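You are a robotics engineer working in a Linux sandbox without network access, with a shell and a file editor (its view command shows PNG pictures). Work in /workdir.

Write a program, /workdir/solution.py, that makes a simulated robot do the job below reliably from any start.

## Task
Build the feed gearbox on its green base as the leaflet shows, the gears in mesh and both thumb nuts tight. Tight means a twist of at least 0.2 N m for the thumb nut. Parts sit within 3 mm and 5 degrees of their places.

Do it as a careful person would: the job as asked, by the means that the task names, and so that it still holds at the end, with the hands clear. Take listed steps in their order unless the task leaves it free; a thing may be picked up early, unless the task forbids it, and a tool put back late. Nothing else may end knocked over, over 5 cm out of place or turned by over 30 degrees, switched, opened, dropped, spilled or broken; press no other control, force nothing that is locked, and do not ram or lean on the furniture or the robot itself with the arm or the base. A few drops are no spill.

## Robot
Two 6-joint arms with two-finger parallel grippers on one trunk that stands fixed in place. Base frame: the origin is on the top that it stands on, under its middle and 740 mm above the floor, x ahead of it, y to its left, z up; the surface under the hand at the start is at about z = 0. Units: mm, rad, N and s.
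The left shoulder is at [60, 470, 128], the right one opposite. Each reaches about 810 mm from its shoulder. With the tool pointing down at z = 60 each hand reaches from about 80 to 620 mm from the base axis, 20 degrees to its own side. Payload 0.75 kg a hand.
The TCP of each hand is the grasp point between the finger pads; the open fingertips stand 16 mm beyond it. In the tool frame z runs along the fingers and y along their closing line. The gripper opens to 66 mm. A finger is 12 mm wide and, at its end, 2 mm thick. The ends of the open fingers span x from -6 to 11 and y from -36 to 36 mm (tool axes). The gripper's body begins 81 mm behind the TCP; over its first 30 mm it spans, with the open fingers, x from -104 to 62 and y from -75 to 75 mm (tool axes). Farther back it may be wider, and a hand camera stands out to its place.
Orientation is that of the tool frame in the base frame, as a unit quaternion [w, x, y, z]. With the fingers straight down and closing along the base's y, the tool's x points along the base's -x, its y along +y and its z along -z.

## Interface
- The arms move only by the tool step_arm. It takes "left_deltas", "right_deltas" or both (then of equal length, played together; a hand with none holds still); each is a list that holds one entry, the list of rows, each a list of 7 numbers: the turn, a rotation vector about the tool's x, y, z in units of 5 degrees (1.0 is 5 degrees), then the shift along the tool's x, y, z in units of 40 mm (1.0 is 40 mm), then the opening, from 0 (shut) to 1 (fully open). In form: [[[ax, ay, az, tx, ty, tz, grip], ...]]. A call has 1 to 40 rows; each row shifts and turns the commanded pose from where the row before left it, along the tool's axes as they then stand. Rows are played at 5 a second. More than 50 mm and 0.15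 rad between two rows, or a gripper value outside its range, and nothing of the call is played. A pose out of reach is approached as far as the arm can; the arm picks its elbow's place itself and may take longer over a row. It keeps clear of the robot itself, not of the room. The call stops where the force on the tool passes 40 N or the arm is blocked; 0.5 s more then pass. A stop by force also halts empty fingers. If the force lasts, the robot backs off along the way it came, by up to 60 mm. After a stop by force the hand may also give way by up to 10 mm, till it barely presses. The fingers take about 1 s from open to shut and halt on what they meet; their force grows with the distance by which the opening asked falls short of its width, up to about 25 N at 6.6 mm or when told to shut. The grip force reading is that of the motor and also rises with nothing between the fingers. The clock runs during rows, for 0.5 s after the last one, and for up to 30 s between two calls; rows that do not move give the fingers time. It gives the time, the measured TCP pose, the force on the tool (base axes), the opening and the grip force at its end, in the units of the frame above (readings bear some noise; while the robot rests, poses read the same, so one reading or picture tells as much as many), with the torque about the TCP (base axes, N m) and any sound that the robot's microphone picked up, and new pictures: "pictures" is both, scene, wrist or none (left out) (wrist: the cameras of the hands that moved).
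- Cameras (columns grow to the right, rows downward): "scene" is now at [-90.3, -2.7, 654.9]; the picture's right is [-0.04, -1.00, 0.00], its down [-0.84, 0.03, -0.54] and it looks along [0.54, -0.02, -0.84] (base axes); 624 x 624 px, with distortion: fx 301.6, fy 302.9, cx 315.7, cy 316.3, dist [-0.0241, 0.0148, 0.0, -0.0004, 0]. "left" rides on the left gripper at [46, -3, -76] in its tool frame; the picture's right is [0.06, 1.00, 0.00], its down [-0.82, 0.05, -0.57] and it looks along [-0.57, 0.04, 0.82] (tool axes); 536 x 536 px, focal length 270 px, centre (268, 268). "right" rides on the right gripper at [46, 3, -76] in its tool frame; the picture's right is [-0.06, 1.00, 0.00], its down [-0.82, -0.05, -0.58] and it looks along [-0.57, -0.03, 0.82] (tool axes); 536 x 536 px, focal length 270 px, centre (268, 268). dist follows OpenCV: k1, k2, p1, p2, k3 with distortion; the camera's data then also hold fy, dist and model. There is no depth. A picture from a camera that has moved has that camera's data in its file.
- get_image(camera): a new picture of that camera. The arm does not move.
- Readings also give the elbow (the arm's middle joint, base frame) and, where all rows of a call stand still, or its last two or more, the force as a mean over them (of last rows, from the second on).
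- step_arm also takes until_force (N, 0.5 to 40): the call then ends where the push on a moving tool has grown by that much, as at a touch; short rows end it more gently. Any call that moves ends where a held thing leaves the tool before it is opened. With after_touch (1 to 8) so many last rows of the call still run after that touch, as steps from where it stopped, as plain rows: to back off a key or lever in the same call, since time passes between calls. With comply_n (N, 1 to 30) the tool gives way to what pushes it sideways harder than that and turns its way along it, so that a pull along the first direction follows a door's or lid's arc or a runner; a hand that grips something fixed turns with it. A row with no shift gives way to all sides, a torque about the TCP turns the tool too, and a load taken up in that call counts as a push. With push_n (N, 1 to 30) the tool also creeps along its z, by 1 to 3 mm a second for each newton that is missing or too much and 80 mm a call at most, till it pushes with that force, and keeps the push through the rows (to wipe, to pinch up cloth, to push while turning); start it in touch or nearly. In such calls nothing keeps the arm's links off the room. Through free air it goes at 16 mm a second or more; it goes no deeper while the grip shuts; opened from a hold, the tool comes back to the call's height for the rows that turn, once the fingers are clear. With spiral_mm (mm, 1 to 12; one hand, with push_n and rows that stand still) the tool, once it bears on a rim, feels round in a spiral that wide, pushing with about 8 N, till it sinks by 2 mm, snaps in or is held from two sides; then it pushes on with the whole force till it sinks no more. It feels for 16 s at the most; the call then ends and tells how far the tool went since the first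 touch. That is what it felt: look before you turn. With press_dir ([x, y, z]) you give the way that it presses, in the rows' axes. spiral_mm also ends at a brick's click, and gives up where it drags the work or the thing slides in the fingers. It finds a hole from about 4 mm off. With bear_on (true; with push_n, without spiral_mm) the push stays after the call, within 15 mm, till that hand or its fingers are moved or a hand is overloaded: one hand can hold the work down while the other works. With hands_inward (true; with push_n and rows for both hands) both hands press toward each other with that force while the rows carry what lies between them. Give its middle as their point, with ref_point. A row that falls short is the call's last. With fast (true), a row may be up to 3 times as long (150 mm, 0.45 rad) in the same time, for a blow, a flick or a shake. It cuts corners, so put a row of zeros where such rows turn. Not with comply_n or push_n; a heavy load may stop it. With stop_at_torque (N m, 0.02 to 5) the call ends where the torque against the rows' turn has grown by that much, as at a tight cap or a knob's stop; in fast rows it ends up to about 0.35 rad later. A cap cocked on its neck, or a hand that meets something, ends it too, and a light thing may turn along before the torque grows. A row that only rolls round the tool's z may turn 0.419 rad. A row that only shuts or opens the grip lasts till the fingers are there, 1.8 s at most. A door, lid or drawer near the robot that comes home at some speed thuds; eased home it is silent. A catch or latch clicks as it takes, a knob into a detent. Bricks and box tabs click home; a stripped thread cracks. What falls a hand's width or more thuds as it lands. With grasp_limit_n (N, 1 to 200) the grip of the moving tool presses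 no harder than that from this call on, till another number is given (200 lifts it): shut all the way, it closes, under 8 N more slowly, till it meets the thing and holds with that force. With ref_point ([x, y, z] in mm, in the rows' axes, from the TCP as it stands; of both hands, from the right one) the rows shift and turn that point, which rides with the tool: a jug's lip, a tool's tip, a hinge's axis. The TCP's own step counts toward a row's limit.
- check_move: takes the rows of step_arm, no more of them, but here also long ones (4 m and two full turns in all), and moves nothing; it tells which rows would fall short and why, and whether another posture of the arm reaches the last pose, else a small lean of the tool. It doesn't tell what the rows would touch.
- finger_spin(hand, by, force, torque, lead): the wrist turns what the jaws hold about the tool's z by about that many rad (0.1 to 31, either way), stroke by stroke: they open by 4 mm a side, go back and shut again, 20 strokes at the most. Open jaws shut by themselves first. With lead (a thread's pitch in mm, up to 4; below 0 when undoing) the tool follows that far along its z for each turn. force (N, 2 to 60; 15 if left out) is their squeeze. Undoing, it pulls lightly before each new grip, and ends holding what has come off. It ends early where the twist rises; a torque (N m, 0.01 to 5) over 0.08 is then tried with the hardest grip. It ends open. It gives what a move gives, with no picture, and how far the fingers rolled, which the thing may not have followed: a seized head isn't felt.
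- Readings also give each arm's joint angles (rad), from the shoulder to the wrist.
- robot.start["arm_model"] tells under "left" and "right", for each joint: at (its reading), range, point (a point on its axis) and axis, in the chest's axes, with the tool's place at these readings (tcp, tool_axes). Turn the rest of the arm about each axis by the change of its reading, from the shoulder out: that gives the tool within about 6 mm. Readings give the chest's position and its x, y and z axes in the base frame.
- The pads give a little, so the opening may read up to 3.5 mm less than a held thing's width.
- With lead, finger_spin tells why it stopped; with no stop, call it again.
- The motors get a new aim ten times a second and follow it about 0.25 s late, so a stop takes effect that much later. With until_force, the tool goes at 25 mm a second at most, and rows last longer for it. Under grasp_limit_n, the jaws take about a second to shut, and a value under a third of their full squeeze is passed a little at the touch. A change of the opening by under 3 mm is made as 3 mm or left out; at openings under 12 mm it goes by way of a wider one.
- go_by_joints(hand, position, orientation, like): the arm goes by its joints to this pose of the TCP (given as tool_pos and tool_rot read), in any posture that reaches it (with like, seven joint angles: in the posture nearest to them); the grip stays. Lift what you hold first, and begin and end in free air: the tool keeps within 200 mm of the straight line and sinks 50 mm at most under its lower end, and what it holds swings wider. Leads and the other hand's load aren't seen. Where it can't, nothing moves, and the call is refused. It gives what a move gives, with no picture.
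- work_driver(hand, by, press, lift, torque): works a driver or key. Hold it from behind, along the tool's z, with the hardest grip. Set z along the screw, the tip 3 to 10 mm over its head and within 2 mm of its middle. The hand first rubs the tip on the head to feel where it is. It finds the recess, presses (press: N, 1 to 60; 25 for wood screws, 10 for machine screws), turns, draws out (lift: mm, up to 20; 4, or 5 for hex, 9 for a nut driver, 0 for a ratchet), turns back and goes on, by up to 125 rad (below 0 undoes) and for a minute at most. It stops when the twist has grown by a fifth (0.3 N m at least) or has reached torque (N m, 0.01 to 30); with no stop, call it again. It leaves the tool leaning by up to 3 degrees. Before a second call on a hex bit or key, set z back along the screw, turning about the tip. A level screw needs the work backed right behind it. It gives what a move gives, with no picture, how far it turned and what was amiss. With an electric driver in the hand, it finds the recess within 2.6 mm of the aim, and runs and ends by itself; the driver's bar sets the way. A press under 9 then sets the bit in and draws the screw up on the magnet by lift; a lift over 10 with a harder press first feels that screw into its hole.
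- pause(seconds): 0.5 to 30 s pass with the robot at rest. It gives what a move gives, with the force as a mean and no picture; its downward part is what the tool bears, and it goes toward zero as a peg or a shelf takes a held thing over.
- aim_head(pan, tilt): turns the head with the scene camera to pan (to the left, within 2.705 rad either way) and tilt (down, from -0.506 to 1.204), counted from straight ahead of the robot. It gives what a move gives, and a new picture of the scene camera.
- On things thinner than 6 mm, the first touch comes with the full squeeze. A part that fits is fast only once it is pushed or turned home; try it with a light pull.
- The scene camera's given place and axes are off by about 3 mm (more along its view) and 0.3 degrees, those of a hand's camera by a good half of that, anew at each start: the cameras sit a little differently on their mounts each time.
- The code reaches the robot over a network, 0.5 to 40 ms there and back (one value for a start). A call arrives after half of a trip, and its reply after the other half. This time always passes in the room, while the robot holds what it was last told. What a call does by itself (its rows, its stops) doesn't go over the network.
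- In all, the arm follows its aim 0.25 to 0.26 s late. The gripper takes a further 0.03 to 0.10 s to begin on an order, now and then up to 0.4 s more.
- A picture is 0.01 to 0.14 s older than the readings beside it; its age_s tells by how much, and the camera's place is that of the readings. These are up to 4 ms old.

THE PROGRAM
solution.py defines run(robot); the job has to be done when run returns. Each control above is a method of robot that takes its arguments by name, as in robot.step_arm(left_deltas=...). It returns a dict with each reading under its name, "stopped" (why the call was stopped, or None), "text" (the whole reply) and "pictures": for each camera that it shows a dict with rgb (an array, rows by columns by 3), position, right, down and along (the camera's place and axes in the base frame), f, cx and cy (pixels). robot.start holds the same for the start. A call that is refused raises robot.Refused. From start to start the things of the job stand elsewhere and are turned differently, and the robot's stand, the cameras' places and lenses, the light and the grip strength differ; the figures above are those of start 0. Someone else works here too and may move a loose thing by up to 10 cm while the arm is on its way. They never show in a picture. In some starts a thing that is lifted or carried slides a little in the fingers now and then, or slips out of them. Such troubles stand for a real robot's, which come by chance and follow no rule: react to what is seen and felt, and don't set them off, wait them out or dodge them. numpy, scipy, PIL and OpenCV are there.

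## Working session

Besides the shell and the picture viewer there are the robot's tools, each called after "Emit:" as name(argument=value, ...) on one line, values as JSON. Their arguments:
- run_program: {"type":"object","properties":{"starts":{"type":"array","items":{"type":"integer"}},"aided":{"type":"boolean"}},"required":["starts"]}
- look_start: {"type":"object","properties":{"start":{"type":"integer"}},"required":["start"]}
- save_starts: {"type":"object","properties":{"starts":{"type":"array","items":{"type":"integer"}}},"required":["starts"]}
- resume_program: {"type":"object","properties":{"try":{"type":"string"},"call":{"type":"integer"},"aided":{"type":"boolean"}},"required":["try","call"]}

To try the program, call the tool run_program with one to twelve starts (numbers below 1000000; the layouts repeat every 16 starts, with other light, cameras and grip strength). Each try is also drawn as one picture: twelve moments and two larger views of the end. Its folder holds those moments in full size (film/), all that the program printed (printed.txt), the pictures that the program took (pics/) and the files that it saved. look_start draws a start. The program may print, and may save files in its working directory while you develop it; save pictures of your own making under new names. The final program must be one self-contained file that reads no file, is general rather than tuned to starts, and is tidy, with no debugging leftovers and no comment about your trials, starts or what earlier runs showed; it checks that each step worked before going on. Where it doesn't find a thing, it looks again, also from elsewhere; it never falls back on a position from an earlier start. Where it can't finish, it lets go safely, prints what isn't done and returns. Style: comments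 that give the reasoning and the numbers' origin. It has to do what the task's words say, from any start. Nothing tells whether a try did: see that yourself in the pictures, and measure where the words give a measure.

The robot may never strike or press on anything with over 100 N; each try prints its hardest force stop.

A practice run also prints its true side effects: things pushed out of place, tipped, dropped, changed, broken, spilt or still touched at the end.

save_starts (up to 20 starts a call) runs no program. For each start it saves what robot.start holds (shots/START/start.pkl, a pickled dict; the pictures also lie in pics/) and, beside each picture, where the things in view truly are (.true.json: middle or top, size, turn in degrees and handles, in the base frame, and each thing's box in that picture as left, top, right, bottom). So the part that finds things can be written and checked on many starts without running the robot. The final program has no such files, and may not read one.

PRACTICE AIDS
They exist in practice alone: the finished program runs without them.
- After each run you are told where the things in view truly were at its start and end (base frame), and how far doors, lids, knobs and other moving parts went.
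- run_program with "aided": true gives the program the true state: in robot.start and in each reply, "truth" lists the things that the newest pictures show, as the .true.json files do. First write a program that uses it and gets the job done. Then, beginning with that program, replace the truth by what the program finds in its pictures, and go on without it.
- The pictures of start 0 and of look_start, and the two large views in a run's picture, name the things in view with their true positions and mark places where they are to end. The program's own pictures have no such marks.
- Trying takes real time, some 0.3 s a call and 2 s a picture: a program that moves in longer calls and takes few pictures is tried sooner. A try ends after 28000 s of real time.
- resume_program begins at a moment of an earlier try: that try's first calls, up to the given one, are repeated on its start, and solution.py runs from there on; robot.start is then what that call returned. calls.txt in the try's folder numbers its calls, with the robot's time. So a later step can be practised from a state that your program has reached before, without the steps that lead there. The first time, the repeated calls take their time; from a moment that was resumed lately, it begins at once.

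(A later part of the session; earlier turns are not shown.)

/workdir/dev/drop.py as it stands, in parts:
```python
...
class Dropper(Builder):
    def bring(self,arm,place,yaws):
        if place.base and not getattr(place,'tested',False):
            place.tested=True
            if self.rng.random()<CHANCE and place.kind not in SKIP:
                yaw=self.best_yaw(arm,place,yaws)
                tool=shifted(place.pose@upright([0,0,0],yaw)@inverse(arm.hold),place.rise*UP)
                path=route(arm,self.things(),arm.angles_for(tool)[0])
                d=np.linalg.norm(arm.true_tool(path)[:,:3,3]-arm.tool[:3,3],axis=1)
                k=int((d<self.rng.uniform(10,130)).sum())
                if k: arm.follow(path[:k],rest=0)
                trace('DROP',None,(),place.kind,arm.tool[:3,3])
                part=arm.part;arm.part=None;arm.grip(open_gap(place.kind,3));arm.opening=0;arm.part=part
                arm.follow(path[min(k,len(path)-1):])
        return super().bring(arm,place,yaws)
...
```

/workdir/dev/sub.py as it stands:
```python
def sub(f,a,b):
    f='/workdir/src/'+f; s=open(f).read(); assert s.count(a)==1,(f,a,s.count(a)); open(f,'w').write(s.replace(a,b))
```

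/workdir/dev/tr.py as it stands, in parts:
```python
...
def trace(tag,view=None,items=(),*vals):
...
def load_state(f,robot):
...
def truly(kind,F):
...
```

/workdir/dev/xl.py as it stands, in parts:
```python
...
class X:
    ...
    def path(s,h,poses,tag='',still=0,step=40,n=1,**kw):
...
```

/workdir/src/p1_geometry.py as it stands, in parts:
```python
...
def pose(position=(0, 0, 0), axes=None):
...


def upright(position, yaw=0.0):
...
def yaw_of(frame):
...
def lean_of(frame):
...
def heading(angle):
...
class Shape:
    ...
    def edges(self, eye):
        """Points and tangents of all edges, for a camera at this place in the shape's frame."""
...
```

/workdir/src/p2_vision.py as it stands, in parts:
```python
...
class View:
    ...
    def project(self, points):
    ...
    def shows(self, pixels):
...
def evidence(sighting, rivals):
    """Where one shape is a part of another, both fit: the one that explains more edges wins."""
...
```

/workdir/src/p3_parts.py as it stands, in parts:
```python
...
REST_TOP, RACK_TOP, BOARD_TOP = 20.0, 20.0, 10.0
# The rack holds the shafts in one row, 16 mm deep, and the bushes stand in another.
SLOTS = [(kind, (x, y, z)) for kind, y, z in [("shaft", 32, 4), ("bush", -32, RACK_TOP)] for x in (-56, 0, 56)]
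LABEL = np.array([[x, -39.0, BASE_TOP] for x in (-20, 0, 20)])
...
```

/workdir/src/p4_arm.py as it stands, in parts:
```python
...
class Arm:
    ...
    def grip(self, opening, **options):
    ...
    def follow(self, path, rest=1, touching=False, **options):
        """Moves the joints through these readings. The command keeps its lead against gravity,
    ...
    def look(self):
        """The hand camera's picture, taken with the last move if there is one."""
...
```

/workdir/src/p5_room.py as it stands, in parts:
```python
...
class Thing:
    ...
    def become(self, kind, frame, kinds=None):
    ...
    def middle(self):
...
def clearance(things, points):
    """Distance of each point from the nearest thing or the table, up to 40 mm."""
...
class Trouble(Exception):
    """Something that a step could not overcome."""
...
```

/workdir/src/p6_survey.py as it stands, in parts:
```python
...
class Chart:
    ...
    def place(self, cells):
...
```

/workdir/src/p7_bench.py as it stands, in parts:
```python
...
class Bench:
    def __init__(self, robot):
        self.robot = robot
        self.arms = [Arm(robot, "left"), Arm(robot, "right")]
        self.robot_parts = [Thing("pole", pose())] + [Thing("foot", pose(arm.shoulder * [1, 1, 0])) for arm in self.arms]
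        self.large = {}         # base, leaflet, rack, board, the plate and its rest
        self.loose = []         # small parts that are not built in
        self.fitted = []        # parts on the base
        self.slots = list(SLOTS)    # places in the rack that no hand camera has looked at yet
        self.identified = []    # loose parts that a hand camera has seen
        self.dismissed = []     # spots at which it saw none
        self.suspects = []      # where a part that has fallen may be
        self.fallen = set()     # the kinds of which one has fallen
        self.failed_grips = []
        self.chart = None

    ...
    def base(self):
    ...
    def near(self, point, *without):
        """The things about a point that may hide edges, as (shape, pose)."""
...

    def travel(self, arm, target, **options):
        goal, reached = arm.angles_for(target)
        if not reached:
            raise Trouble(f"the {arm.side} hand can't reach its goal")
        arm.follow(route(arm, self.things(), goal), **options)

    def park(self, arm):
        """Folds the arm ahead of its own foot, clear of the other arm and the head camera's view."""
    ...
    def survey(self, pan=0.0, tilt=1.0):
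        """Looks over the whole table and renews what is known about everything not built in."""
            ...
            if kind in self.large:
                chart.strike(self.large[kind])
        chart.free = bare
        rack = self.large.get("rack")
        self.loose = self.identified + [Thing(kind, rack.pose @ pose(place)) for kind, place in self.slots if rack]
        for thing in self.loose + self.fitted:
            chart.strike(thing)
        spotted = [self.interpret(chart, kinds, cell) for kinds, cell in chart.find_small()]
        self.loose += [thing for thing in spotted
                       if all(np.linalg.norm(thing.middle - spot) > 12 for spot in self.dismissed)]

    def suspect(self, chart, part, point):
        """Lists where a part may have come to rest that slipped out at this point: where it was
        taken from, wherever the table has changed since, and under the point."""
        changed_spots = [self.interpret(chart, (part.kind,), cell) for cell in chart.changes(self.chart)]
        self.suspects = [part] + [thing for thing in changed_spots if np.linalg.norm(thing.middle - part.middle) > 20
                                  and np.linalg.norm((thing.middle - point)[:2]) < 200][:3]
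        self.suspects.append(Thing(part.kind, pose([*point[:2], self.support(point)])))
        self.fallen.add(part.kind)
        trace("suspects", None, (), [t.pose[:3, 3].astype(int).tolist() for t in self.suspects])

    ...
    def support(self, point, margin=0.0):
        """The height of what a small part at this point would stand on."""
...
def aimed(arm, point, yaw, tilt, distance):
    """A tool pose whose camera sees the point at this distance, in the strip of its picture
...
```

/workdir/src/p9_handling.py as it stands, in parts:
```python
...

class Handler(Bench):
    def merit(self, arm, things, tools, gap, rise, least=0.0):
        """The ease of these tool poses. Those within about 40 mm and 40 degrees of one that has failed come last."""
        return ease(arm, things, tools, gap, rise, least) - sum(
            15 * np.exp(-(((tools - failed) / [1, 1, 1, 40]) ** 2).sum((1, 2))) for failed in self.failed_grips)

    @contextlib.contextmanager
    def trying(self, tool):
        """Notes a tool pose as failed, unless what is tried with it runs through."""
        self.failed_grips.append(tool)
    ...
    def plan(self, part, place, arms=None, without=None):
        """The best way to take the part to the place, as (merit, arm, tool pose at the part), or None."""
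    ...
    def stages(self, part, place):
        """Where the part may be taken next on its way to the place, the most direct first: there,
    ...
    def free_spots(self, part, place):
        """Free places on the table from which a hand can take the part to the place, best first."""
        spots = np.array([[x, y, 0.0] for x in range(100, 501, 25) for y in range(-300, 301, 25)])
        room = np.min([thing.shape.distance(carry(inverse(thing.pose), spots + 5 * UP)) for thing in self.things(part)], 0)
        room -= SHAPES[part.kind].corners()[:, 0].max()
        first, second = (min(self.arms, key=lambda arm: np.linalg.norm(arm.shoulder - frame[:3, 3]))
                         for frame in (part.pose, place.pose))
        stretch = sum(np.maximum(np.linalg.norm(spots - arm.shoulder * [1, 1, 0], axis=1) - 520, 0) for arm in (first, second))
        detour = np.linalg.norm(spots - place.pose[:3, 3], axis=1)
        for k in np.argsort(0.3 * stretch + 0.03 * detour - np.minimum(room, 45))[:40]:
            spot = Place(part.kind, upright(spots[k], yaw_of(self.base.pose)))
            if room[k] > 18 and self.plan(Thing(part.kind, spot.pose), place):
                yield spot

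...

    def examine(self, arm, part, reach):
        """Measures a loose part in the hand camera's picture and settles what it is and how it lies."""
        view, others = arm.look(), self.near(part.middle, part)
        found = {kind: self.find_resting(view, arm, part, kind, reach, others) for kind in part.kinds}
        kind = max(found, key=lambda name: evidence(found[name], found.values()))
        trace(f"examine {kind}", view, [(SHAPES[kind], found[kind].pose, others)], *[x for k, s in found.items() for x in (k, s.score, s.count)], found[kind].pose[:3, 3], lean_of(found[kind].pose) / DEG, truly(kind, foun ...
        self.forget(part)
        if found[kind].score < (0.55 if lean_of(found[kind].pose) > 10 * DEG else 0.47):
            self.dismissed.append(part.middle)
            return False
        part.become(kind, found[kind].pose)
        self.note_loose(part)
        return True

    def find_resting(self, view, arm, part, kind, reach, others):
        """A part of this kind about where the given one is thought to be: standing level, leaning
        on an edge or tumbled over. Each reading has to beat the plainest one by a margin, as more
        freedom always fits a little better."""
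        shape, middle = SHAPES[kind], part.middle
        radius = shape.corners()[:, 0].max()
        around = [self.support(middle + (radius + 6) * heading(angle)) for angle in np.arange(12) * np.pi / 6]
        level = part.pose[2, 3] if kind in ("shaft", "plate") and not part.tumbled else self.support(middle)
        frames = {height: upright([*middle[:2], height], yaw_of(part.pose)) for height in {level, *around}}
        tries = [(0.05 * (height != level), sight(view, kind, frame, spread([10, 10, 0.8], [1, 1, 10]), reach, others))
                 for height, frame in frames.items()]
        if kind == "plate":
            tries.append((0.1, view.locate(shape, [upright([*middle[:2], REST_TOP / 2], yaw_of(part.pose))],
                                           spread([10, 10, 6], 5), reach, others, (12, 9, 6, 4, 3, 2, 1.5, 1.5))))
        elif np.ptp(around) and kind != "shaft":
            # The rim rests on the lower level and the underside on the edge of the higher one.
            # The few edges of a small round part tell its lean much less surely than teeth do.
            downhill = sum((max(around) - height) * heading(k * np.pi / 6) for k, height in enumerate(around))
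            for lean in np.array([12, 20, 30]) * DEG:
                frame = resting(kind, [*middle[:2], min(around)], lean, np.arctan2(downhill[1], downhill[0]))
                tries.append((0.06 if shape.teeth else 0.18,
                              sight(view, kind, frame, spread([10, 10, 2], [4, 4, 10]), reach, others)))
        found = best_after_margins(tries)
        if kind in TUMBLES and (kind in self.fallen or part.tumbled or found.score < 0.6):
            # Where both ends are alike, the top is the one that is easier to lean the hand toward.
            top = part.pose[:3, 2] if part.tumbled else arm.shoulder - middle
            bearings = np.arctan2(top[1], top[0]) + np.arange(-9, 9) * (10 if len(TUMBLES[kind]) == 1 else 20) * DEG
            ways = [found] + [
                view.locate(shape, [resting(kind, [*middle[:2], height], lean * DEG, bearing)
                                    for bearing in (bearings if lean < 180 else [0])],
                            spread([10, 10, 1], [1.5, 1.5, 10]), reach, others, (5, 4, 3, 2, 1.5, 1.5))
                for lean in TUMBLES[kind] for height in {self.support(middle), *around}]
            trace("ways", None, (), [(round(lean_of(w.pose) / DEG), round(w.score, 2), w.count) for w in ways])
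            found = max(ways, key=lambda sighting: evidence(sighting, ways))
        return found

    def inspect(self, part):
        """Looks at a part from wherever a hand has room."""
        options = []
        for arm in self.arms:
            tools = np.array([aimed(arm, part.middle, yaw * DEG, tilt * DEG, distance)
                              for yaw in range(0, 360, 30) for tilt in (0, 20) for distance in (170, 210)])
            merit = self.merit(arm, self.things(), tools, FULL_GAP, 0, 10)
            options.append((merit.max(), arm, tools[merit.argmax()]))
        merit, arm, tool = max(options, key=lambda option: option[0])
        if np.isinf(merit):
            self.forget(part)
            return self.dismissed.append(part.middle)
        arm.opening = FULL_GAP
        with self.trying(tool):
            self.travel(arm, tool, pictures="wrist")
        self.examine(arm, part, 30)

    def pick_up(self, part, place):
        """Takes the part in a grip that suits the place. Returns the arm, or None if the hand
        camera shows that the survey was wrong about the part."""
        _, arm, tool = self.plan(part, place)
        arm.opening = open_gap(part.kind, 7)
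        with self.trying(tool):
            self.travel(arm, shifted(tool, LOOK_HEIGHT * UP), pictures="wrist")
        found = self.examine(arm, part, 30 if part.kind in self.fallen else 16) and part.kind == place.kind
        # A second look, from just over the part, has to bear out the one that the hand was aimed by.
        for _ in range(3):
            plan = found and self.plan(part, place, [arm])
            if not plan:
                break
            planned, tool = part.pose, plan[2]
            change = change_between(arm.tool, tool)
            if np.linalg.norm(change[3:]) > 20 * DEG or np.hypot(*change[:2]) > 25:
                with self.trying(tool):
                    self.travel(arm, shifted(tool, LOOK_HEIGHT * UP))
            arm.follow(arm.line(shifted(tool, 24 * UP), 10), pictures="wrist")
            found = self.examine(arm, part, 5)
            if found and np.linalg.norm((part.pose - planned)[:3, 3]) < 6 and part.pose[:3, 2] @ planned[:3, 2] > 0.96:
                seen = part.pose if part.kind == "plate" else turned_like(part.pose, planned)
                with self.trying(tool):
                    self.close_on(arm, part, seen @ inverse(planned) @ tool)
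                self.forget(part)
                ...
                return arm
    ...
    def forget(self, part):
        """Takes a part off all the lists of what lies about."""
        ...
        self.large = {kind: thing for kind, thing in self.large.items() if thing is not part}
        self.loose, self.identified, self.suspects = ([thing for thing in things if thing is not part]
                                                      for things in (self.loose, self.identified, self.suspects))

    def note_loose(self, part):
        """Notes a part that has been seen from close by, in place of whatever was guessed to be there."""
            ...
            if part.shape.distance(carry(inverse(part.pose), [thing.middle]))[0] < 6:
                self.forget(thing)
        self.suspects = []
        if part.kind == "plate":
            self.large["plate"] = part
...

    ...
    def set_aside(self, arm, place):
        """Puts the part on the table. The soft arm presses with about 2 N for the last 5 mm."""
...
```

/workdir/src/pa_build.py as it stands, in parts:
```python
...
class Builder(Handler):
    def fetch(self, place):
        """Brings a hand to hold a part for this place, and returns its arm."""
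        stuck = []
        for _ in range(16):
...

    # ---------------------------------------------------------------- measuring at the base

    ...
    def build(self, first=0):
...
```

```bash
cd /workdir; for s in 48 49 50 51; do tail -n 22 runs/022_start$s/trace.txt | cut -c1-220 | grep -v calibrate; done | tail -70
```

```text
    return pose(place - [middle[0], middle[1], (corners @ axes[2]).min()], axes)
                ~~~~~~^~~~~~~~~~~~~~~~~~~~~~~~~~~~~~~~~~~~~~~~~~~~~~~~~~~
TypeError: unsupported operand type(s) for -: 'list' and 'list'

013 c20 survey [('shaft', [173, 210]), ('shaft', [147, 259]), ('shaft', [121, 309]), ('nut', [279, -207]), ('nut', [243, -313]), ('nut', [266, -545])]
014 c21 examine shaft shaft 0.66 96 [171.27 212.33   3.78] 0.49 T[1, -1, 1] tilt 0
015 c22 examine shaft shaft 0.75 104 [170.97 212.67   3.26] 0.17 T[1, -1, 1] tilt 0
016 c25 closed 10.90 [ 0.65 -0.99  0.57]
017 c26 hold shaft 0.77 0.77  [-0.09  0.07  0.32 -0.18  0.21 -0.05] 10.90 T[0, -1, 2] tilt 0
018 c26 DROP shaft [171.49 212.3  112.68]
019 c28 TROUBLE it slipped out of the fingers
020 c32 suspects [[170, 212, 3], [229, 0, 22]]
021 c33 register 0.82 428 [-0.43  0.27 -0.35 -0.03  0.05 -0.04]
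022 c33 released 0.05 102 [0.02 0.02 0.02] T[-56, 211, -1] tilt 0
023 c35 survey [('shaft', [147, 259]), ('shaft', [121, 309]), ('nut', [279, -207]), ('nut', [243, -313]), ('nut', [266, -543])]
024 c36 EXC y", line 71, in examine
    found = {kind: self.find_resting(view, arm, part, kind, reach, others) for kind in part.kinds}
                   ~~~~~~~~~~~~~~~~~^^^^^^^^^^^^^^^^^^^^^^^^^^^^^^^^^^^^^^
  File "/workdir/src/p9_handling.py", line 110, in find_resting
    view.locate(shape, [resting(kind, [*middle[:2], height], lean * DEG, bearing)
                        ~~~~~~~^^^^^^^^^^^^^^^^^^^^^^^^^^^^^^^^^^^^^^^^^^^^^^^^^^
  File "/workdir/src/p3_parts.py", line 70, in resting
    return pose(place - [middle[0], middle[1], (corners @ axes[2]).min()], axes)
                ~~~~~~^~~~~~~~~~~~~~~~~~~~~~~~~~~~~~~~~~~~~~~~~~~~~~~~~~~
TypeError: unsupported operand type(s) for -: 'list' and 'list'

013 c20 survey [('shaft', [283, 269]), ('shaft', [315, 315]), ('shaft', [347, 361]), ('nut', [90, 18]), ('nut', [291, -163])]
014 c21 examine shaft shaft 0.67 98 [285.08 269.88   4.05] 0.28 T[4, 7, 1] tilt 0
015 c22 examine shaft shaft 0.70 104 [285.24 269.8    4.09] 0.11 T[4, 7, 1] tilt 0
016 c26 closed 10.70 [-0.26  0.12  0.67]
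017 c27 hold shaft 0.76 0.76  [-0.29 -0.35 -0.13 -0.27  0.16  0.  ] 10.70 T[5, 7, 0] tilt 0
018 c28 DROP shaft [281.96 239.7  112.29]
019 c30 TROUBLE it slipped out of the fingers
020 c34 suspects [[285, 269, 4], [252, 236, 0], [208, 220, 0], [227, 93, 22]]
021 c35 register 0.85 429 [ 0.31 -0.55 -0.37  0.09  0.09  0.11]
022 c35 released 0.03 100 [-0.07 -0.07  0.08] T[14, 145, -33] tilt 90
023 c37 survey [('shaft', [315, 315]), ('shaft', [347, 361]), ('nut', [216, 226]), ('nut', [90, 18]), ('nut', [291, -163])]
024 c38 EXC y", line 71, in examine
    found = {kind: self.find_resting(view, arm, part, kind, reach, others) for kind in part.kinds}
                   ~~~~~~~~~~~~~~~~~^^^^^^^^^^^^^^^^^^^^^^^^^^^^^^^^^^^^^^
  File "/workdir/src/p9_handling.py", line 110, in find_resting
    view.locate(shape, [resting(kind, [*middle[:2], height], lean * DEG, bearing)
                        ~~~~~~~^^^^^^^^^^^^^^^^^^^^^^^^^^^^^^^^^^^^^^^^^^^^^^^^^^
  File "/workdir/src/p3_parts.py", line 70, in resting
    return pose(place - [middle[0], middle[1], (corners @ axes[2]).min()], axes)
                ~~~~~~^~~~~~~~~~~~~~~~~~~~~~~~~~~~~~~~~~~~~~~~~~~~~~~~~~~
TypeError: unsupported operand type(s) for -: 'list' and 'list'

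013 c20 survey [('shaft', [325, 228]), ('shaft', [296, 276]), ('shaft', [268, 324]), ('nut', [320, -157]), ('nut', [419, -110])]
014 c21 examine shaft shaft 0.61 100 [327.61 226.56   4.31] 0.54 T[-2, 7, 0] tilt 0
015 c22 examine shaft shaft 0.68 106 [327.2  226.93   4.2 ] 0.04 T[-2, 7, 0] tilt 0
016 c25 closed 10.60 [ 0.68 -1.04  1.33]
017 c26 hold shaft 0.67 0.67  [-0.19  0.07  0.13  0.39  0.35 -0.03] 10.60 T[-3, 7, 1] tilt 0
018 c27 DROP shaft [326.13 197.58 112.46]
019 c29 TROUBLE it slipped out of the fingers
020 c33 suspects [[327, 226, 4], [229, -5, 22]]
021 c34 register 0.81 429 [-0.03  0.2  -0.39  0.19  0.    0.02]
022 c34 released 0.03 100 [-0.02  0.07 -0.22] T[96, 210, 15] tilt 0
023 c36 survey [('shaft', [296, 276]), ('shaft', [268, 324]), ('nut', [320, -157]), ('nut', [419, -110])]
024 c37 EXC y", line 71, in examine
    found = {kind: self.find_resting(view, arm, part, kind, reach, others) for kind in part.kinds}
                   ~~~~~~~~~~~~~~~~~^^^^^^^^^^^^^^^^^^^^^^^^^^^^^^^^^^^^^^
  File "/workdir/src/p9_handling.py", line 110, in find_resting
    view.locate(shape, [resting(kind, [*middle[:2], height], lean * DEG, bearing)
                        ~~~~~~~^^^^^^^^^^^^^^^^^^^^^^^^^^^^^^^^^^^^^^^^^^^^^^^^^^
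  File "/workdir/src/p3_parts.py", line 70, in resting
    return pose(place - [middle[0], middle[1], (corners @ axes[2]).min()], axes)
                ~~~~~~^~~~~~~~~~~~~~~~~~~~~~~~~~~~~~~~~~~~~~~~~~~~~~~~~~~
TypeError: unsupported operand type(s) for -: 'list' and 'list'
```

```bash
cd /workdir; python3 - <<'E'
exec(open('/workdir/dev/sub.py').read())
sub('p3_parts.py','pose(place - [middle[0], middle[1], (corners @ axes[2]).min()], axes)','pose(np.subtract(place, [middle[0], middle[1], (corners @ axes[2]).min()]), axes)')
E
python3 - <<'E'
s=open('/workdir/dev/drop.py').read()
s=s.replace("arm.opening=0;arm.part=part\n                arm.follow(path[min(k,len(path)-1):])","arm.part=part;arm.grip(0)")
open('/workdir/dev/drop.py','w').write(s)
E
cp dev/drop.py solution.py; tail -12 solution.py
```

```text
                d=np.linalg.norm(arm.true_tool(path)[:,:3,3]-arm.tool[:3,3],axis=1)
                k=int((d<self.rng.uniform(10,130)).sum())
                if k: arm.follow(path[:k],rest=0)
                trace('DROP',None,(),place.kind,arm.tool[:3,3])
                part=arm.part;arm.part=None;arm.grip(open_gap(place.kind,3));arm.part=part;arm.grip(0)
        return super().bring(arm,place,yaws)
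SKIP=()
def run(robot):
    robot=Spy(robot);b=Dropper(robot);b.rng=np.random.default_rng(int(abs(robot.start['left_tool_pos'][0])*10))
    try: b.build()
    except Exception:
        import traceback;trace('EXC',None,(),traceback.format_exc()[-700:])
```

Emit:
run_program(starts=[48,50], aided=true)

```text
start 48: the program ran to its end; ended at 234 s after 96 calls; force stops 0; side effects: none; picture: runs/023_start48/film.png
truly, at the start (base frame, mm): gear shaft middle [275.0, 387.0, 38.0], turned -94.0 degrees; flanged bush middle [212.0, 391.0, 30.0], turned -94.0 degrees; gear shaft middle [271.0, 331.0, 38.0], turned -94.0 degrees; flanged bush middle [207.0, 336.0, 30.0], turned -94.0 degrees; gear shaft middle [267.0, 275.0, 38.0], turned -94.0 degrees; flanged bush middle [203.0, 280.0, 30.0], turned -94.0 degrees; small pinion middle [436.0, -158.0, 13.0], turned 101.0 degrees; double gear middle [312.0, -93.0, 13.0], turned 164.0 degrees; spacer collar middle [338.0, 18.0, 7.0], turned -95.0 degrees; output gear middle [76.0, -319.0, 6.0], turned 130.0 degrees; bearing plate middle [244.0, 114.0, 25.0], turned -93.0 degrees; thumb nut middle [381.0, -123.0, 9.0], turned 14.0 degrees; thumb nut middle [315.0, -220.0, 9.0], turned 147.0 degrees; leaflet middle [473.0, 192.0, 133.0], turned -89.0 degrees; plate rest middle [244.0, 114.0, 10.0], turned -93.0 degrees; gear board middle [160.0, -150.0, 5.0], turned -90.0 degrees
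truly, at the end (base frame, mm): gear shaft middle [283.0, 362.0, 54.0], turned -108.0 degrees; flanged bush middle [211.0, 392.0, 30.0], turned -94.0 degrees; gear shaft middle [130.0, 140.0, 40.0], turned -135.0 degrees; flanged bush middle [207.0, 336.0, 30.0], turned -94.0 degrees; gear shaft middle [130.0, 100.0, 40.0], turned -120.0 degrees; flanged bush middle [203.0, 280.0, 30.0], turned -94.0 degrees; small pinion middle [436.0, -158.0, 13.0], turned 101.0 degrees; double gear middle [312.0, -93.0, 13.0], turned 164.0 degrees; spacer collar middle [338.0, 18.0, 7.0], turned -95.0 degrees; output gear middle [76.0, -319.0, 6.0], turned 130.0 degrees; bearing plate middle [244.0, 114.0, 25.0], turned -93.0 degrees; thumb nut middle [381.0, -123.0, 9.0], turned 14.0 degrees; thumb nut middle [315.0, -220.0, 9.0], turned 147.0 degrees; shaft board middle [239.0, 334.0, 10.0], turned -94.0 degrees; leaflet middle [473.0, 192.0, 133.0], turned -89.0 degrees; gear board middle [160.0, -150.0, 5.0], turned -90.0 degrees
Trouble with the shaft: it slipped out of the fingers.
Trouble with the shaft: it was not found.
Trouble with the shaft: it was not found.
Trouble with the shaft: it was not found.
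Trouble with the shaft: it was not found.
Trouble with the shaft: it was not found.
Trouble with the shaft: it was not found.
Trouble with the shaft: it was not found.

start 50: the program ran to its end; ended at 243 s after 94 calls; force stops 0; side effects: none; picture: runs/023_start50/film.png
truly, at the start (base frame, mm): gear shaft middle [354.0, 368.0, 38.0], turned -125.0 degrees; flanged bush middle [302.0, 405.0, 30.0], turned -125.0 degrees; gear shaft middle [322.0, 323.0, 38.0], turned -125.0 degrees; flanged bush middle [270.0, 359.0, 30.0], turned -125.0 degrees; gear shaft middle [289.0, 277.0, 38.0], turned -125.0 degrees; flanged bush middle [237.0, 314.0, 30.0], turned -125.0 degrees; small pinion middle [161.0, -291.0, 13.0], turned 157.0 degrees; double gear middle [219.0, -125.0, 23.0], turned 91.0 degrees; spacer collar middle [401.0, -142.0, 7.0], turned -88.0 degrees; output gear middle [274.0, -350.0, 6.0], turned -134.0 degrees; bearing plate middle [344.0, 99.0, 25.0], turned -109.0 degrees; thumb nut middle [293.0, -158.0, 19.0], turned 174.0 degrees; thumb nut middle [93.0, 25.0, 9.0], turned 27.0 degrees; gear board middle [281.0, -154.0, 5.0], turned -94.0 degrees; plate rest middle [344.0, 99.0, 10.0], turned -109.0 degrees; gearbox base middle [230.0, 100.0, 35.0], turned -90.0 degrees
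truly, at the end (base frame, mm): gear shaft middle [230.0, 140.0, 40.0], turned -165.0 degrees; flanged bush middle [302.0, 406.0, 30.0], turned -126.0 degrees; gear shaft middle [230.0, 100.0, 40.0], turned -166.0 degrees; flanged bush middle [269.0, 360.0, 30.0], turned -126.0 degrees; gear shaft middle [287.0, 247.0, 54.0], turned -130.0 degrees; flanged bush middle [237.0, 315.0, 30.0], turned -126.0 degrees; small pinion middle [161.0, -291.0, 13.0], turned 157.0 degrees; double gear middle [219.0, -125.0, 23.0], turned 91.0 degrees; spacer collar middle [401.0, -142.0, 7.0], turned -88.0 degrees; output gear middle [274.0, -350.0, 6.0], turned -134.0 degrees; bearing plate middle [344.0, 99.0, 25.0], turned -109.0 degrees; thumb nut middle [293.0, -158.0, 19.0], turned 174.0 degrees; thumb nut middle [93.0, 25.0, 9.0], turned 27.0 degrees; shaft board middle [295.0, 341.0, 10.0], turned -126.0 degrees; gear board middle [281.0, -154.0, 5.0], turned -94.0 degrees; gearbox base middle [230.0, 100.0, 35.0], turned -90.0 degrees
Trouble with the shaft: it slipped out of the fingers.
Trouble with the shaft: it was not found.
Trouble with the shaft: it was not found.
Trouble with the shaft: it was not found.
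Trouble with the shaft: it was not found.
Trouble with the shaft: it was not found.
Trouble with the shaft: it was not found.
Trouble with the shaft: it was not found.
Trouble with the shaft: it was not found.
```

```bash
cd /workdir; for s in 48 50; do grep -a -A22 DROP runs/023_start$s/trace.txt | cut -c1-200 | head -30; echo; done
```

```text
046 c64 DROP shaft [280.61 366.48 113.1 ]
047 c66 TROUBLE it slipped out of the fingers
048 c70 suspects [[270, 393, 3], [306, 431, 0], [326, 412, 0], [278, 360, 19], [281, 365, 20]]
049 c71 register 0.87 333 [ 0.48  0.37  0.42 -0.04  0.29 -0.01]
050 c71 released -0.01 102 [-0.   -0.1   0.15] T[3, 35, -1] tilt 0
051 c73 survey [('nut', [377, -118]), ('nut', [311, -214])]
052 c74 ways [(0, 0.59, 90), (90, 0.41, 147)]
053 c74 examine shaft shaft 0.59 90 [257.41 397.69   2.3 ] 0.25 T[25, -36, 18] tilt 0
054 c75 ways [(0, 0.12, 106), (90, 0.17, 154)]
055 c75 examine shaft shaft 0.17 154 [266.47 362.36  26.01] 89.94 T[29, -31, 28] tilt 0
056 c78 survey [('nut', [377, -118]), ('nut', [311, -214])]
057 c79 ways [(0, 0.15, 124), (91, 0.32, 137)]
058 c79 examine nut nut 0.75 109 shaft 0.32 137 [ 379.86 -116.4     0.59] 0.48 T[1, -7, 0] tilt 0
059 c81 survey [('nut', [311, -214])]
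060 c82 ways [(1, 0.13, 128), (91, 0.26, 136)]
061 c82 examine nut nut 0.72 109 shaft 0.26 136 [ 314.71 -213.61    1.37] 0.42 T[0, -6, -1] tilt 0
062 c84 survey []
063 c84 TROUBLE it was not found
064 c86 survey []
065 c86 TROUBLE it was not found
066 c88 survey []
067 c88 TROUBLE it was not found
068 c90 survey []

018 c27 DROP shaft [283.3  239.61 112.2 ]
019 c29 TROUBLE it slipped out of the fingers
020 c33 suspects [[285, 269, 3], [314, 260, 20], [280, 237, 20], [232, 308, 20], [283, 238, 20]]
021 c34 register 0.86 430 [ 0.38 -0.54 -0.32  0.09  0.05  0.06]
022 c34 released 0.03 98 [ 0.04  0.06 -0.12] T[62, 153, 15] tilt 0
023 c36 survey [('shaft', [315, 315]), ('shaft', [347, 361]), ('nut', [90, 18]), ('nut', [291, -163])]
024 c37 ways [(0, 0.53, 90), (91, 0.28, 147)]
025 c37 examine shaft shaft 0.53 90 [272.59 276.95   2.89] 0.31 T[14, -30, 18] tilt 0
026 c38 ways [(0, 0.18, 106), (91, 0.16, 181)]
027 c38 examine shaft shaft 0.18 106 [278.68 274.29   2.68] 0.27 T[8, -27, 18] tilt 0
028 c41 survey [('shaft', [315, 315]), ('shaft', [347, 361]), ('nut', [90, 18]), ('nut', [291, -163])]
029 c42 ways [(0, 0.66, 98), (90, 0.33, 135)]
030 c42 examine shaft shaft 0.66 98 [317.64 316.26   3.81] 0.14 T[3, 7, 1] tilt 0
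031 c43 ways [(0, 0.71, 104), (90, 0.11, 179)]
032 c43 examine shaft shaft 0.71 104 [317.4  315.91   3.77] 0.06 T[4, 7, 1] tilt 0
033 c46 closed 10.70 [ 0.12 -1.46 -0.27]
034 c47 hold shaft 0.76 0.76  [-0.06 -0.25  0.03  0.58  0.13  0.12] 10.70 T[4, 7, 1] tilt 1
035 c48 hold shaft 0.82 0.82  [ 0.02 -0.32 -0.06  0.64  0.23  0.13] 10.70 T[5, 6, 1] tilt 0
036 c48 register 0.96 156 [-0.4   0.09  0.42  0.12  0.15  0.06]
037 c49 hold shaft 0.82 0.82  [ 0.09 -0.28 -0.14  0.65  0.25  0.11] 10.70 T[5, 6, 2] tilt 0
038 c49 register 0.96 146 [ 0.07  0.26 -0.45 -0.08 -0.05 -0.03]
039 c51 above [-0.11  0.32 19.41] 0.11 [ 0.5 -0.1  1.8]
040 c52 sink 8 r1.6 [0.48 0.49 7.59] 0.23 [0.2 0.7 1.8]
```

```bash
cd /workdir; cat /tmp/zoom.py; python3 - <<'E'
import cv2,numpy as np
ims=[cv2.resize(cv2.imread(f'/workdir/runs/023_start{s}/tr/{n:03d}.jpg'),(700,700),interpolation=cv2.INTER_AREA) for s,n in [(48,53),(50,25)]]
cv2.imwrite('/tmp/m.png',np.hstack(ims))
E
```

```text
import sys,cv2,numpy as np
d=sys.argv[1];ns=sys.argv[2:]
ims=[cv2.imread(f'/workdir/runs/{d}/tr/{int(n):03d}.jpg') for n in ns]
def cr(im,n):
    o=im[400:900,290:790].copy();cv2.putText(o,n,(3,16),0,.6,(0,255,255),2);return o
ims=[cr(im,n) for im,n in zip(ims,ns)]
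c=min(len(ims),3 if len(ims)!=4 else 2)
while len(ims)%c: ims.append(ims[0]*0)
cv2.imwrite('/tmp/m.png',np.vstack([np.hstack(ims[i:i+c]) for i in range(0,len(ims),c)]))
```

View /tmp/m.png

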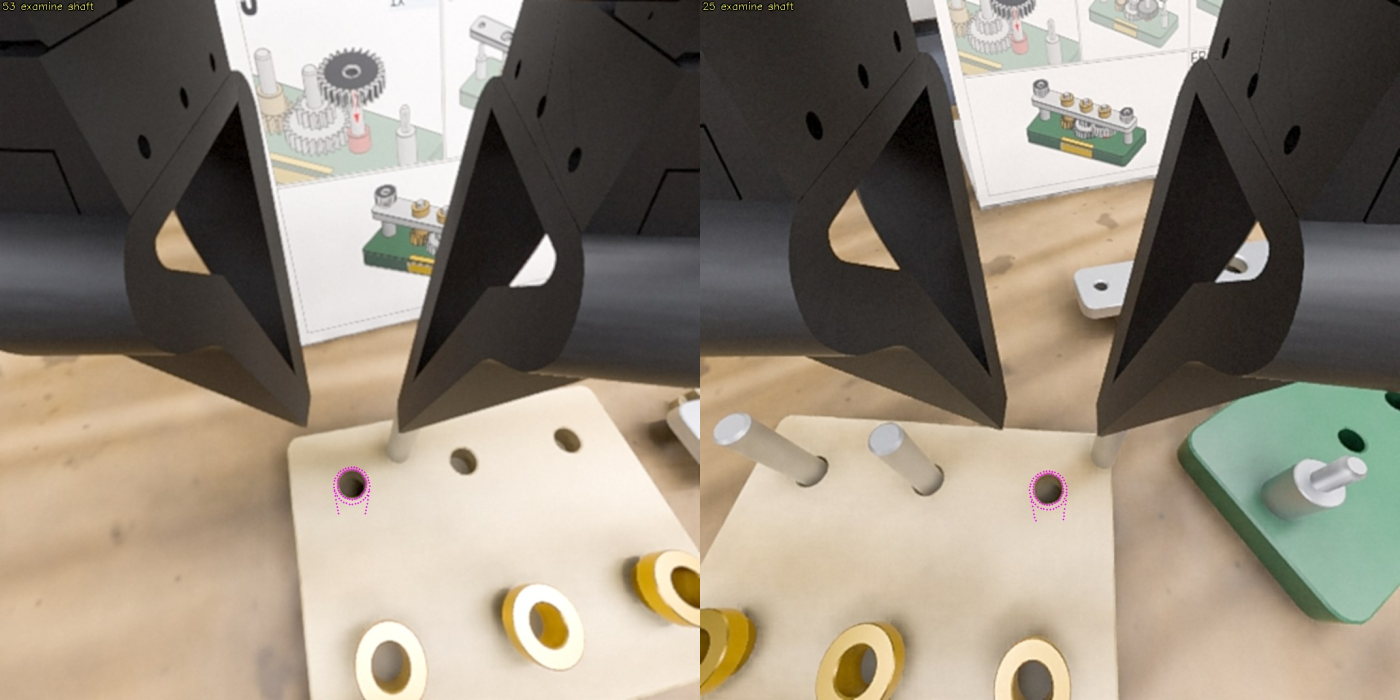

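```bash
cd /workdir; cat > /tmp/e7.py <<'E'
exec(open('/workdir/dev/sub.py').read())
s=open('/workdir/src/p9_handling.py').read()
a=s.index('    def examine(self'); b=s.index('    def find_resting(')
s=s[:a]+'''    def examine(self, view, part, reach):
        """Measures a loose part in a hand camera's picture and settles what it is and how it lies."""
        others = self.near(part.middle, part)
        found = {kind: self.find_resting(view, part, kind, reach, others) for kind in part.kinds}
        kind = max(found, key=lambda name: evidence(found[name], found.values()))
        trace(f"examine {kind}", view, [(SHAPES[kind], found[kind].pose, others)], *[x for k, s in found.items() for x in (k, s.score, s.count)], found[kind].pose[:3, 3], lean_of(found[kind].pose) / DEG, truly(kind, found[kind].pose))
        if found[kind].score < (0.55 if lean_of(found[kind].pose) > 10 * DEG else 0.47) or found[kind].count < 25:
            return self.dismiss(part)
        self.forget(part)
        part.become(kind, found[kind].pose)
        self.note_loose(part)
        return True

'''+s[b:]
s=s.replace('def find_resting(self, view, arm, part,','def find_resting(self, view, part,')
s=s.replace('else arm.shoulder - middle\n','else self.nearest_arm(middle).shoulder - middle\n')
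s=s.replace('''(min(self.arms, key=lambda arm: np.linalg.norm(arm.shoulder - frame[:3, 3]))
                         for frame in (part.pose, place.pose))''','''self.nearest_arm(part.middle), self.nearest_arm(place.pose[:3, 3])''')
a=s.index('    def inspect(self'); b=s.index('    def pick_up(')
s=s[:a]+'''    def view_of(self, point):
        """A hand camera's picture of a point, from high enough to pass over any part, or None."""
        options = []
        for arm in self.arms:
            tools = np.array([aimed(arm, point, yaw * DEG, tilt * DEG, distance)
                              for yaw in range(0, 360, 30) for tilt in (0, 20) for distance in (205, 245)])
            merit = self.merit(arm, self.things(), tools, FULL_GAP, 0, 10) - 0.02 * tools[:, 2, 3]
            options.append((merit.max(), arm, tools[merit.argmax()]))
        merit, arm, tool = max(options, key=lambda option: option[0])
        if np.isinf(merit):
            return None
        self.park(*(other for other in self.arms if other is not arm))
        arm.opening = FULL_GAP
        with self.trying(tool):
            self.travel(arm, tool, pictures="wrist")
        return arm.look()

    def hunt(self, kind, guesses, enough=np.inf):
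        """Looks for a part where these guesses put it, until one agrees well enough, and notes the
        likeliest find. An empty hole can pass for a shaft's top, but it explains fewer edges."""
        finds = []
        while guesses and all(find.score < enough for find in finds):
            view, first = self.view_of(guesses[0].middle), guesses[0]
            shown = [guess for guess in guesses if view and (guess is first or in_clear_view(view, guess.middle))]
            guesses = [guess for guess in guesses[1:] if guess not in shown]
            for guess in shown:
                known = [thing for thing in self.things() if kind not in thing.kinds or len(thing.kinds) == 1]
                others = self.near(guess.middle, *set(self.things()) - set(known))
                found = self.find_resting(view, guess, kind, 32, others)
                middle = Thing(kind, found.pose).middle
                trace(f"hunt {kind}", view, [(SHAPES[kind], found.pose, others)], guess.middle, found.score, found.count, middle, lean_of(found.pose) / DEG, truly(kind, found.pose))
                # Only the rack holds a part inside itself.
                apart = clearance([thing for thing in known if thing.kind != "rack"], middle) > 3
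                if found.score > 0.5 and apart and not self.was_dismissed(middle):
                    finds.append(found)
        if finds:
            self.note_loose(Thing(kind, max(finds, key=lambda find: evidence(find, finds)).pose))
        return bool(finds)

    def search(self, kind):
        """Goes over the whole table with the hand cameras, which see what is hidden from the head."""
        points = [np.array([x, y, 0.0]) for x in range(30, 531, 50) for y in range(-450, 451, 50)]
        points.sort(key=lambda point: np.linalg.norm(point - self.fallen.get(kind, self.base.pose[:3, 3])))
        self.fallen.setdefault(kind, points[0])
        return self.hunt(kind, [Thing(kind, pose(point + self.support(point) * UP)) for point in points], 0.62)

'''+s[b:]
s=s.replace('found = self.examine(arm, part, 30 if part.kind in self.fallen else 16) and','found = self.examine(arm.look(), part, 16) and')
s=s.replace('found = self.examine(arm, part, 5)','found = self.examine(arm.look(), part, 5)')
a=s.index('        self.loose, self.identified, self.suspects = (');b=s.index('    def note_loose')
s=s[:a]+'''        self.loose, self.identified = ([thing for thing in things if thing is not part]
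                                       for things in (self.loose, self.identified))

    def dismiss(self, part):
        """Notes that there is no part where one was thought to be."""
        self.forget(part)
        self.dismissed.append(part.middle)
        return False

'''+s[b:]
s=s.replace('''                self.forget(thing)
        self.suspects = []
''','''                self.forget(thing)
''')
s=s.replace('''class Handler(Bench):
''','''def in_clear_view(view, point):
    """Whether a hand camera shows all that lies within 30 mm of a point, from no more than 280 mm."""
    around = point + 30 * np.array([heading(angle) for angle in np.arange(8) * np.pi / 4] + [UP])
    return view.shows(view.project(around)).all() and np.linalg.norm(point - view.camera[:3, 3]) < 280


class Handler(Bench):
''')
open('/workdir/src/p9_handling.py','w').write(s)

sub('p7_bench.py','''        self.fallen = set()     # the kinds of which one has fallen
''','''        self.fallen = {}        # the kinds of which one has fallen, and where
''')
sub('p7_bench.py','''        self.fallen.add(part.kind)
''','''        self.fallen[part.kind] = point * [1, 1, 0]
''')
sub('p7_bench.py','''        self.loose += [thing for thing in spotted
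                       if all(np.linalg.norm(thing.middle - spot) > 12 for spot in self.dismissed)]
''','''        self.loose += [thing for thing in spotted if not self.was_dismissed(thing.middle)]

    def was_dismissed(self, point):
        return any(np.linalg.norm(point - spot) < 12 for spot in self.dismissed)
''')
sub('p7_bench.py','''    def travel(self, arm, target, **options):''','''    def nearest_arm(self, point):
        return min(self.arms, key=lambda arm: np.linalg.norm(arm.shoulder - point))

    def travel(self, arm, target, **options):''')
sub('p7_bench.py','''and np.linalg.norm((thing.middle - point)[:2]) < 200][:3]''','''and np.linalg.norm((thing.middle - point)[:2]) < 250][:4]''')

s=open('/workdir/src/pa_build.py').read()
a=s.index('        stuck = []');b=s.index('    # ---------------------------------------------------------------- measuring at the base')
s=s[:a]+'''        stuck, pans = [], [0.35, -0.35]
        for _ in range(16):
            self.survey()
            suspects, self.suspects = self.suspects, []
            if suspects and place.kind != "plate" and self.hunt(place.kind, suspects):
                continue
            parts = self.candidates(place, stuck)
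            while pans and not parts:
                self.survey(pans.pop())
                parts = self.candidates(place, stuck)
            trace("survey", None, (), [(t.kind, t.pose[:2, 3].astype(int).tolist()) for t in parts])
            if not parts:
                if place.kind != "plate" and not stuck and self.search(place.kind):
                    continue
                self.dismissed = []
                raise Trouble("no hand can get at it" if stuck else "it was not found")
            part = parts[0]
            part.become(place.kind, part.pose, part.kinds)
            goal = next((goal for goal in self.stages(part, place) if self.plan(part, goal)), None)
            if goal:
                arm = self.pick_up(part, goal)
                if arm and goal is place:
                    return arm
                if arm:
                    self.set_aside(arm, goal)
            elif part in self.identified:
                stuck.append(part)
            else:
                view = self.view_of(part.middle)
                self.examine(view, part, 30) if view else self.dismiss(part)
        raise Trouble("it could not be picked up")

    def candidates(self, place, stuck):
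        """The loose things that may be the part for this place: the surest first, then the nearest."""
        return sorted((thing for thing in self.things(*self.fitted, *stuck) if place.kind in thing.kinds),
                      key=lambda thing: (thing.kinds.index(place.kind), len(thing.kinds), thing not in self.identified,
                                         np.linalg.norm(thing.pose[:3, 3] - place.pose[:3, 3])))

'''+s[b:]
open('/workdir/src/pa_build.py','w').write(s)
E
python3 /tmp/e7.py && python3 -c "
for f in('lib','aid','tr'): exec(open(f'/workdir/dev/{f}.py').read())
print('ok')"; grep -n "first, second" src/p9_handling.py
cat > dev/res.py <<'E'
exec(open('/workdir/dev/drop.py').read().split('def run(')[0])
def run(robot):
    robot=Spy(robot);b,=load_state(CK,robot)
    b.__class__=Dropper if DROP else Builder
    if isinstance(b.fallen,set): b.fallen={}
    try: b.build(int(CK.split('step')[1].split('.')[0]))
    except Exception:
        import traceback;trace('EXC',None,(),traceback.format_exc()[-700:])
E
```

```text
ok
63:        first, second = self.nearest_arm(part.middle), self.nearest_arm(place.pose[:3, 3])
64:        stretch = sum(np.maximum(np.linalg.norm(spots - arm.shoulder * [1, 1, 0], axis=1) - 520, 0) for arm in (first, second))
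```

```bash
cd /workdir; python3 - <<'E'
exec(open('/workdir/dev/sub.py').read())
sub('p9_handling.py','''        frames = {height: upright([*middle[:2], height], yaw_of(part.pose)) for height in {level, *around}}
''','''        heights = {level, *around} | ({SLOT_FLOOR} if kind == "shaft" and RACK_TOP in around else set())
        frames = {height: upright([*middle[:2], height], yaw_of(part.pose)) for height in heights}
''')
sub('p3_parts.py','''[("shaft", 32, 4), ("bush", -32, RACK_TOP)] for x in (-56, 0, 56)]''','''[("shaft", 32, SLOT_FLOOR), ("bush", -32, RACK_TOP)]
         for x in (-56, 0, 56)]''')
sub('p3_parts.py','''SLOTS = [''','''SLOT_FLOOR = RACK_TOP - 16
SLOTS = [''')
E
cp dev/drop.py solution.py
```

```text
(no output)
```

Emit:
run_program(starts=[48,49,50], aided=true)

```text
start 48: the program ran to its end; ended at 525 s after 147 calls; force stops 0; side effects: none; picture: runs/024_start48/film.png
truly, at the start (base frame, mm): gear shaft middle [275.0, 387.0, 38.0], turned -94.0 degrees; flanged bush middle [212.0, 391.0, 30.0], turned -94.0 degrees; gear shaft middle [271.0, 331.0, 38.0], turned -94.0 degrees; flanged bush middle [207.0, 336.0, 30.0], turned -94.0 degrees; gear shaft middle [267.0, 275.0, 38.0], turned -94.0 degrees; flanged bush middle [203.0, 280.0, 30.0], turned -94.0 degrees; small pinion middle [436.0, -158.0, 13.0], turned 101.0 degrees; double gear middle [312.0, -93.0, 13.0], turned 164.0 degrees; spacer collar middle [338.0, 18.0, 7.0], turned -95.0 degrees; output gear middle [76.0, -319.0, 6.0], turned 130.0 degrees; bearing plate middle [244.0, 114.0, 25.0], turned -93.0 degrees; thumb nut middle [381.0, -123.0, 9.0], turned 14.0 degrees; thumb nut middle [315.0, -220.0, 9.0], turned 147.0 degrees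; leaflet middle [473.0, 192.0, 133.0], turned -89.0 degrees; plate rest middle [244.0, 114.0, 10.0], turned -93.0 degrees; gear board middle [160.0, -150.0, 5.0], turned -90.0 degrees
truly, at the end (base frame, mm): gear shaft middle [283.0, 361.0, 54.0], turned -109.0 degrees; flanged bush middle [211.0, 392.0, 30.0], turned -94.0 degrees; gear shaft middle [130.0, 140.0, 40.0], turned -134.0 degrees; flanged bush middle [207.0, 336.0, 30.0], turned -94.0 degrees; gear shaft middle [130.0, 100.0, 40.0], turned -121.0 degrees; flanged bush middle [204.0, 280.0, 30.0], turned -94.0 degrees; small pinion middle [436.0, -158.0, 13.0], turned 101.0 degrees; double gear middle [312.0, -93.0, 13.0], turned 164.0 degrees; spacer collar middle [338.0, 18.0, 7.0], turned -95.0 degrees; output gear middle [76.0, -319.0, 6.0], turned 130.0 degrees; bearing plate middle [244.0, 114.0, 25.0], turned -93.0 degrees; thumb nut middle [381.0, -123.0, 9.0], turned 14.0 degrees; thumb nut middle [315.0, -220.0, 9.0], turned 147.0 degrees; shaft board middle [239.0, 334.0, 10.0], turned -94.0 degrees; leaflet middle [473.0, 192.0, 133.0], turned -89.0 degrees; gear board middle [160.0, -150.0, 5.0], turned -90.0 degrees
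Trouble with the shaft: it slipped out of the fingers.
Trouble with the shaft: the fingers closed to 0.0 mm, which is not the shaft's width.
Trouble with the shaft: no hand can get at it.
Trouble with the shaft: no hand can get at it.
Trouble with the shaft: no hand can get at it.
Trouble with the shaft: no hand can get at it.
Trouble with the shaft: no hand can get at it.
Trouble with the shaft: no hand can get at it.

start 49: the program ran to its end; ended at 1031 s after 250 calls; force stops 0; side effects: none; picture: runs/024_start49/film.png
truly, at the start (base frame, mm): gear shaft middle [120.0, 312.0, 38.0], turned -63.0 degrees; flanged bush middle [64.0, 282.0, 30.0], turned -63.0 degrees; gear shaft middle [146.0, 262.0, 38.0], turned -63.0 degrees; flanged bush middle [89.0, 232.0, 30.0], turned -63.0 degrees; gear shaft middle [172.0, 212.0, 38.0], turned -63.0 degrees; flanged bush middle [115.0, 183.0, 30.0], turned -63.0 degrees; small pinion middle [315.0, -76.0, 13.0], turned 118.0 degrees; double gear middle [87.0, -241.0, 13.0], turned 165.0 degrees; spacer collar middle [201.0, -403.0, 7.0], turned -177.0 degrees; output gear middle [384.0, -289.0, 6.0], turned 33.0 degrees; bearing plate middle [359.0, 88.0, 25.0], turned -113.0 degrees; thumb nut middle [280.0, -209.0, 19.0], turned 171.0 degrees; thumb nut middle [246.0, -318.0, 19.0], turned -70.0 degrees; plate rest middle [359.0, 88.0, 10.0], turned -113.0 degrees; gear board middle [271.0, -253.0, 5.0], turned -92.0 degrees; gearbox base middle [230.0, 0.0, 35.0], turned -90.0 degrees
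truly, at the end (base frame, mm): gear shaft middle [230.0, -40.0, 40.0], turned -62.0 degrees; flanged bush middle [63.0, 283.0, 30.0], turned -62.0 degrees; gear shaft middle [230.0, 40.0, 40.0], turned -63.0 degrees; flanged bush middle [89.0, 233.0, 30.0], turned -62.0 degrees; gear shaft middle [230.0, 0.0, 40.0], turned -82.0 degrees; flanged bush middle [115.0, 183.0, 30.0], turned -62.0 degrees; small pinion middle [230.0, 40.0, 35.0], turned 123.0 degrees; double gear middle [230.0, 0.0, 35.0], turned 143.0 degrees; spacer collar middle [113.0, -113.0, 10.0], turned -45.0 degrees; output gear middle [384.0, -289.0, 6.0], turned 33.0 degrees; bearing plate middle [359.0, 88.0, 25.0], turned -113.0 degrees; thumb nut middle [280.0, -209.0, 19.0], turned 171.0 degrees; thumb nut middle [237.0, -336.0, 19.0], turned -76.0 degrees; gear board middle [271.0, -253.0, 5.0], turned -92.0 degrees; shaft board middle [117.0, 248.0, 10.0], turned -62.0 degrees; plate rest middle [359.0, 88.0, 10.0], turned -113.0 degrees
Trouble with the shaft: it slipped out of the fingers.
Trouble with the collar: it slipped out of the fingers.
Trouble with the collar: the fingers closed to 0.0 mm, which is not the collar's width.
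Trouble with the collar: no hand can get at it.
Trouble with the collar: no hand can get at it.
Trouble with the collar: no hand can get at it.
Trouble with the collar: no hand can get at it.
Trouble with the collar: no hand can get at it.
Trouble with the collar: no hand can get at it.

start 50: the program ran to its end; ended at 1266 s after 477 calls; force stops 0; side effects: none; picture: runs/024_start50/film.png
truly, at the start (base frame, mm): gear shaft middle [354.0, 368.0, 38.0], turned -125.0 degrees; flanged bush middle [302.0, 405.0, 30.0], turned -125.0 degrees; gear shaft middle [322.0, 323.0, 38.0], turned -125.0 degrees; flanged bush middle [270.0, 359.0, 30.0], turned -125.0 degrees; gear shaft middle [289.0, 277.0, 38.0], turned -125.0 degrees; flanged bush middle [237.0, 314.0, 30.0], turned -125.0 degrees; small pinion middle [161.0, -291.0, 13.0], turned 157.0 degrees; double gear middle [219.0, -125.0, 23.0], turned 91.0 degrees; spacer collar middle [401.0, -142.0, 7.0], turned -88.0 degrees; output gear middle [274.0, -350.0, 6.0], turned -134.0 degrees; bearing plate middle [344.0, 99.0, 25.0], turned -109.0 degrees; thumb nut middle [293.0, -158.0, 19.0], turned 174.0 degrees; thumb nut middle [93.0, 25.0, 9.0], turned 27.0 degrees; gear board middle [281.0, -154.0, 5.0], turned -94.0 degrees; plate rest middle [344.0, 99.0, 10.0], turned -109.0 degrees; gearbox base middle [230.0, 100.0, 35.0], turned -90.0 degrees
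truly, at the end (base frame, mm): gear shaft middle [230.0, 140.0, 40.0], turned -164.0 degrees; flanged bush middle [302.0, 405.0, 30.0], turned -125.0 degrees; gear shaft middle [230.0, 100.0, 40.0], turned -157.0 degrees; flanged bush middle [269.0, 360.0, 30.0], turned -125.0 degrees; gear shaft middle [241.0, 240.0, 6.0], turned -76.0 degrees; flanged bush middle [237.0, 314.0, 30.0], turned -125.0 degrees; small pinion middle [161.0, -291.0, 13.0], turned 157.0 degrees; double gear middle [219.0, -125.0, 23.0], turned 91.0 degrees; spacer collar middle [401.0, -142.0, 7.0], turned -88.0 degrees; output gear middle [274.0, -350.0, 6.0], turned -134.0 degrees; bearing plate middle [344.0, 99.0, 25.0], turned -109.0 degrees; thumb nut middle [293.0, -158.0, 19.0], turned 174.0 degrees; thumb nut middle [93.0, 25.0, 9.0], turned 27.0 degrees; shaft board middle [295.0, 341.0, 10.0], turned -125.0 degrees; gearbox base middle [230.0, 100.0, 35.0], turned -90.0 degrees; plate rest middle [344.0, 99.0, 10.0], turned -109.0 degrees
Trouble with the shaft: it slipped out of the fingers.
Trouble with the shaft: it could not be picked up.
Trouble with the shaft: it could not be picked up.
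Trouble with the shaft: it could not be picked up.
Trouble with the shaft: it could not be picked up.
Trouble with the shaft: it could not be picked up.
Trouble with the shaft: it could not be picked up.
Trouble with the shaft: it could not be picked up.
Trouble with the shaft: it could not be picked up.
```

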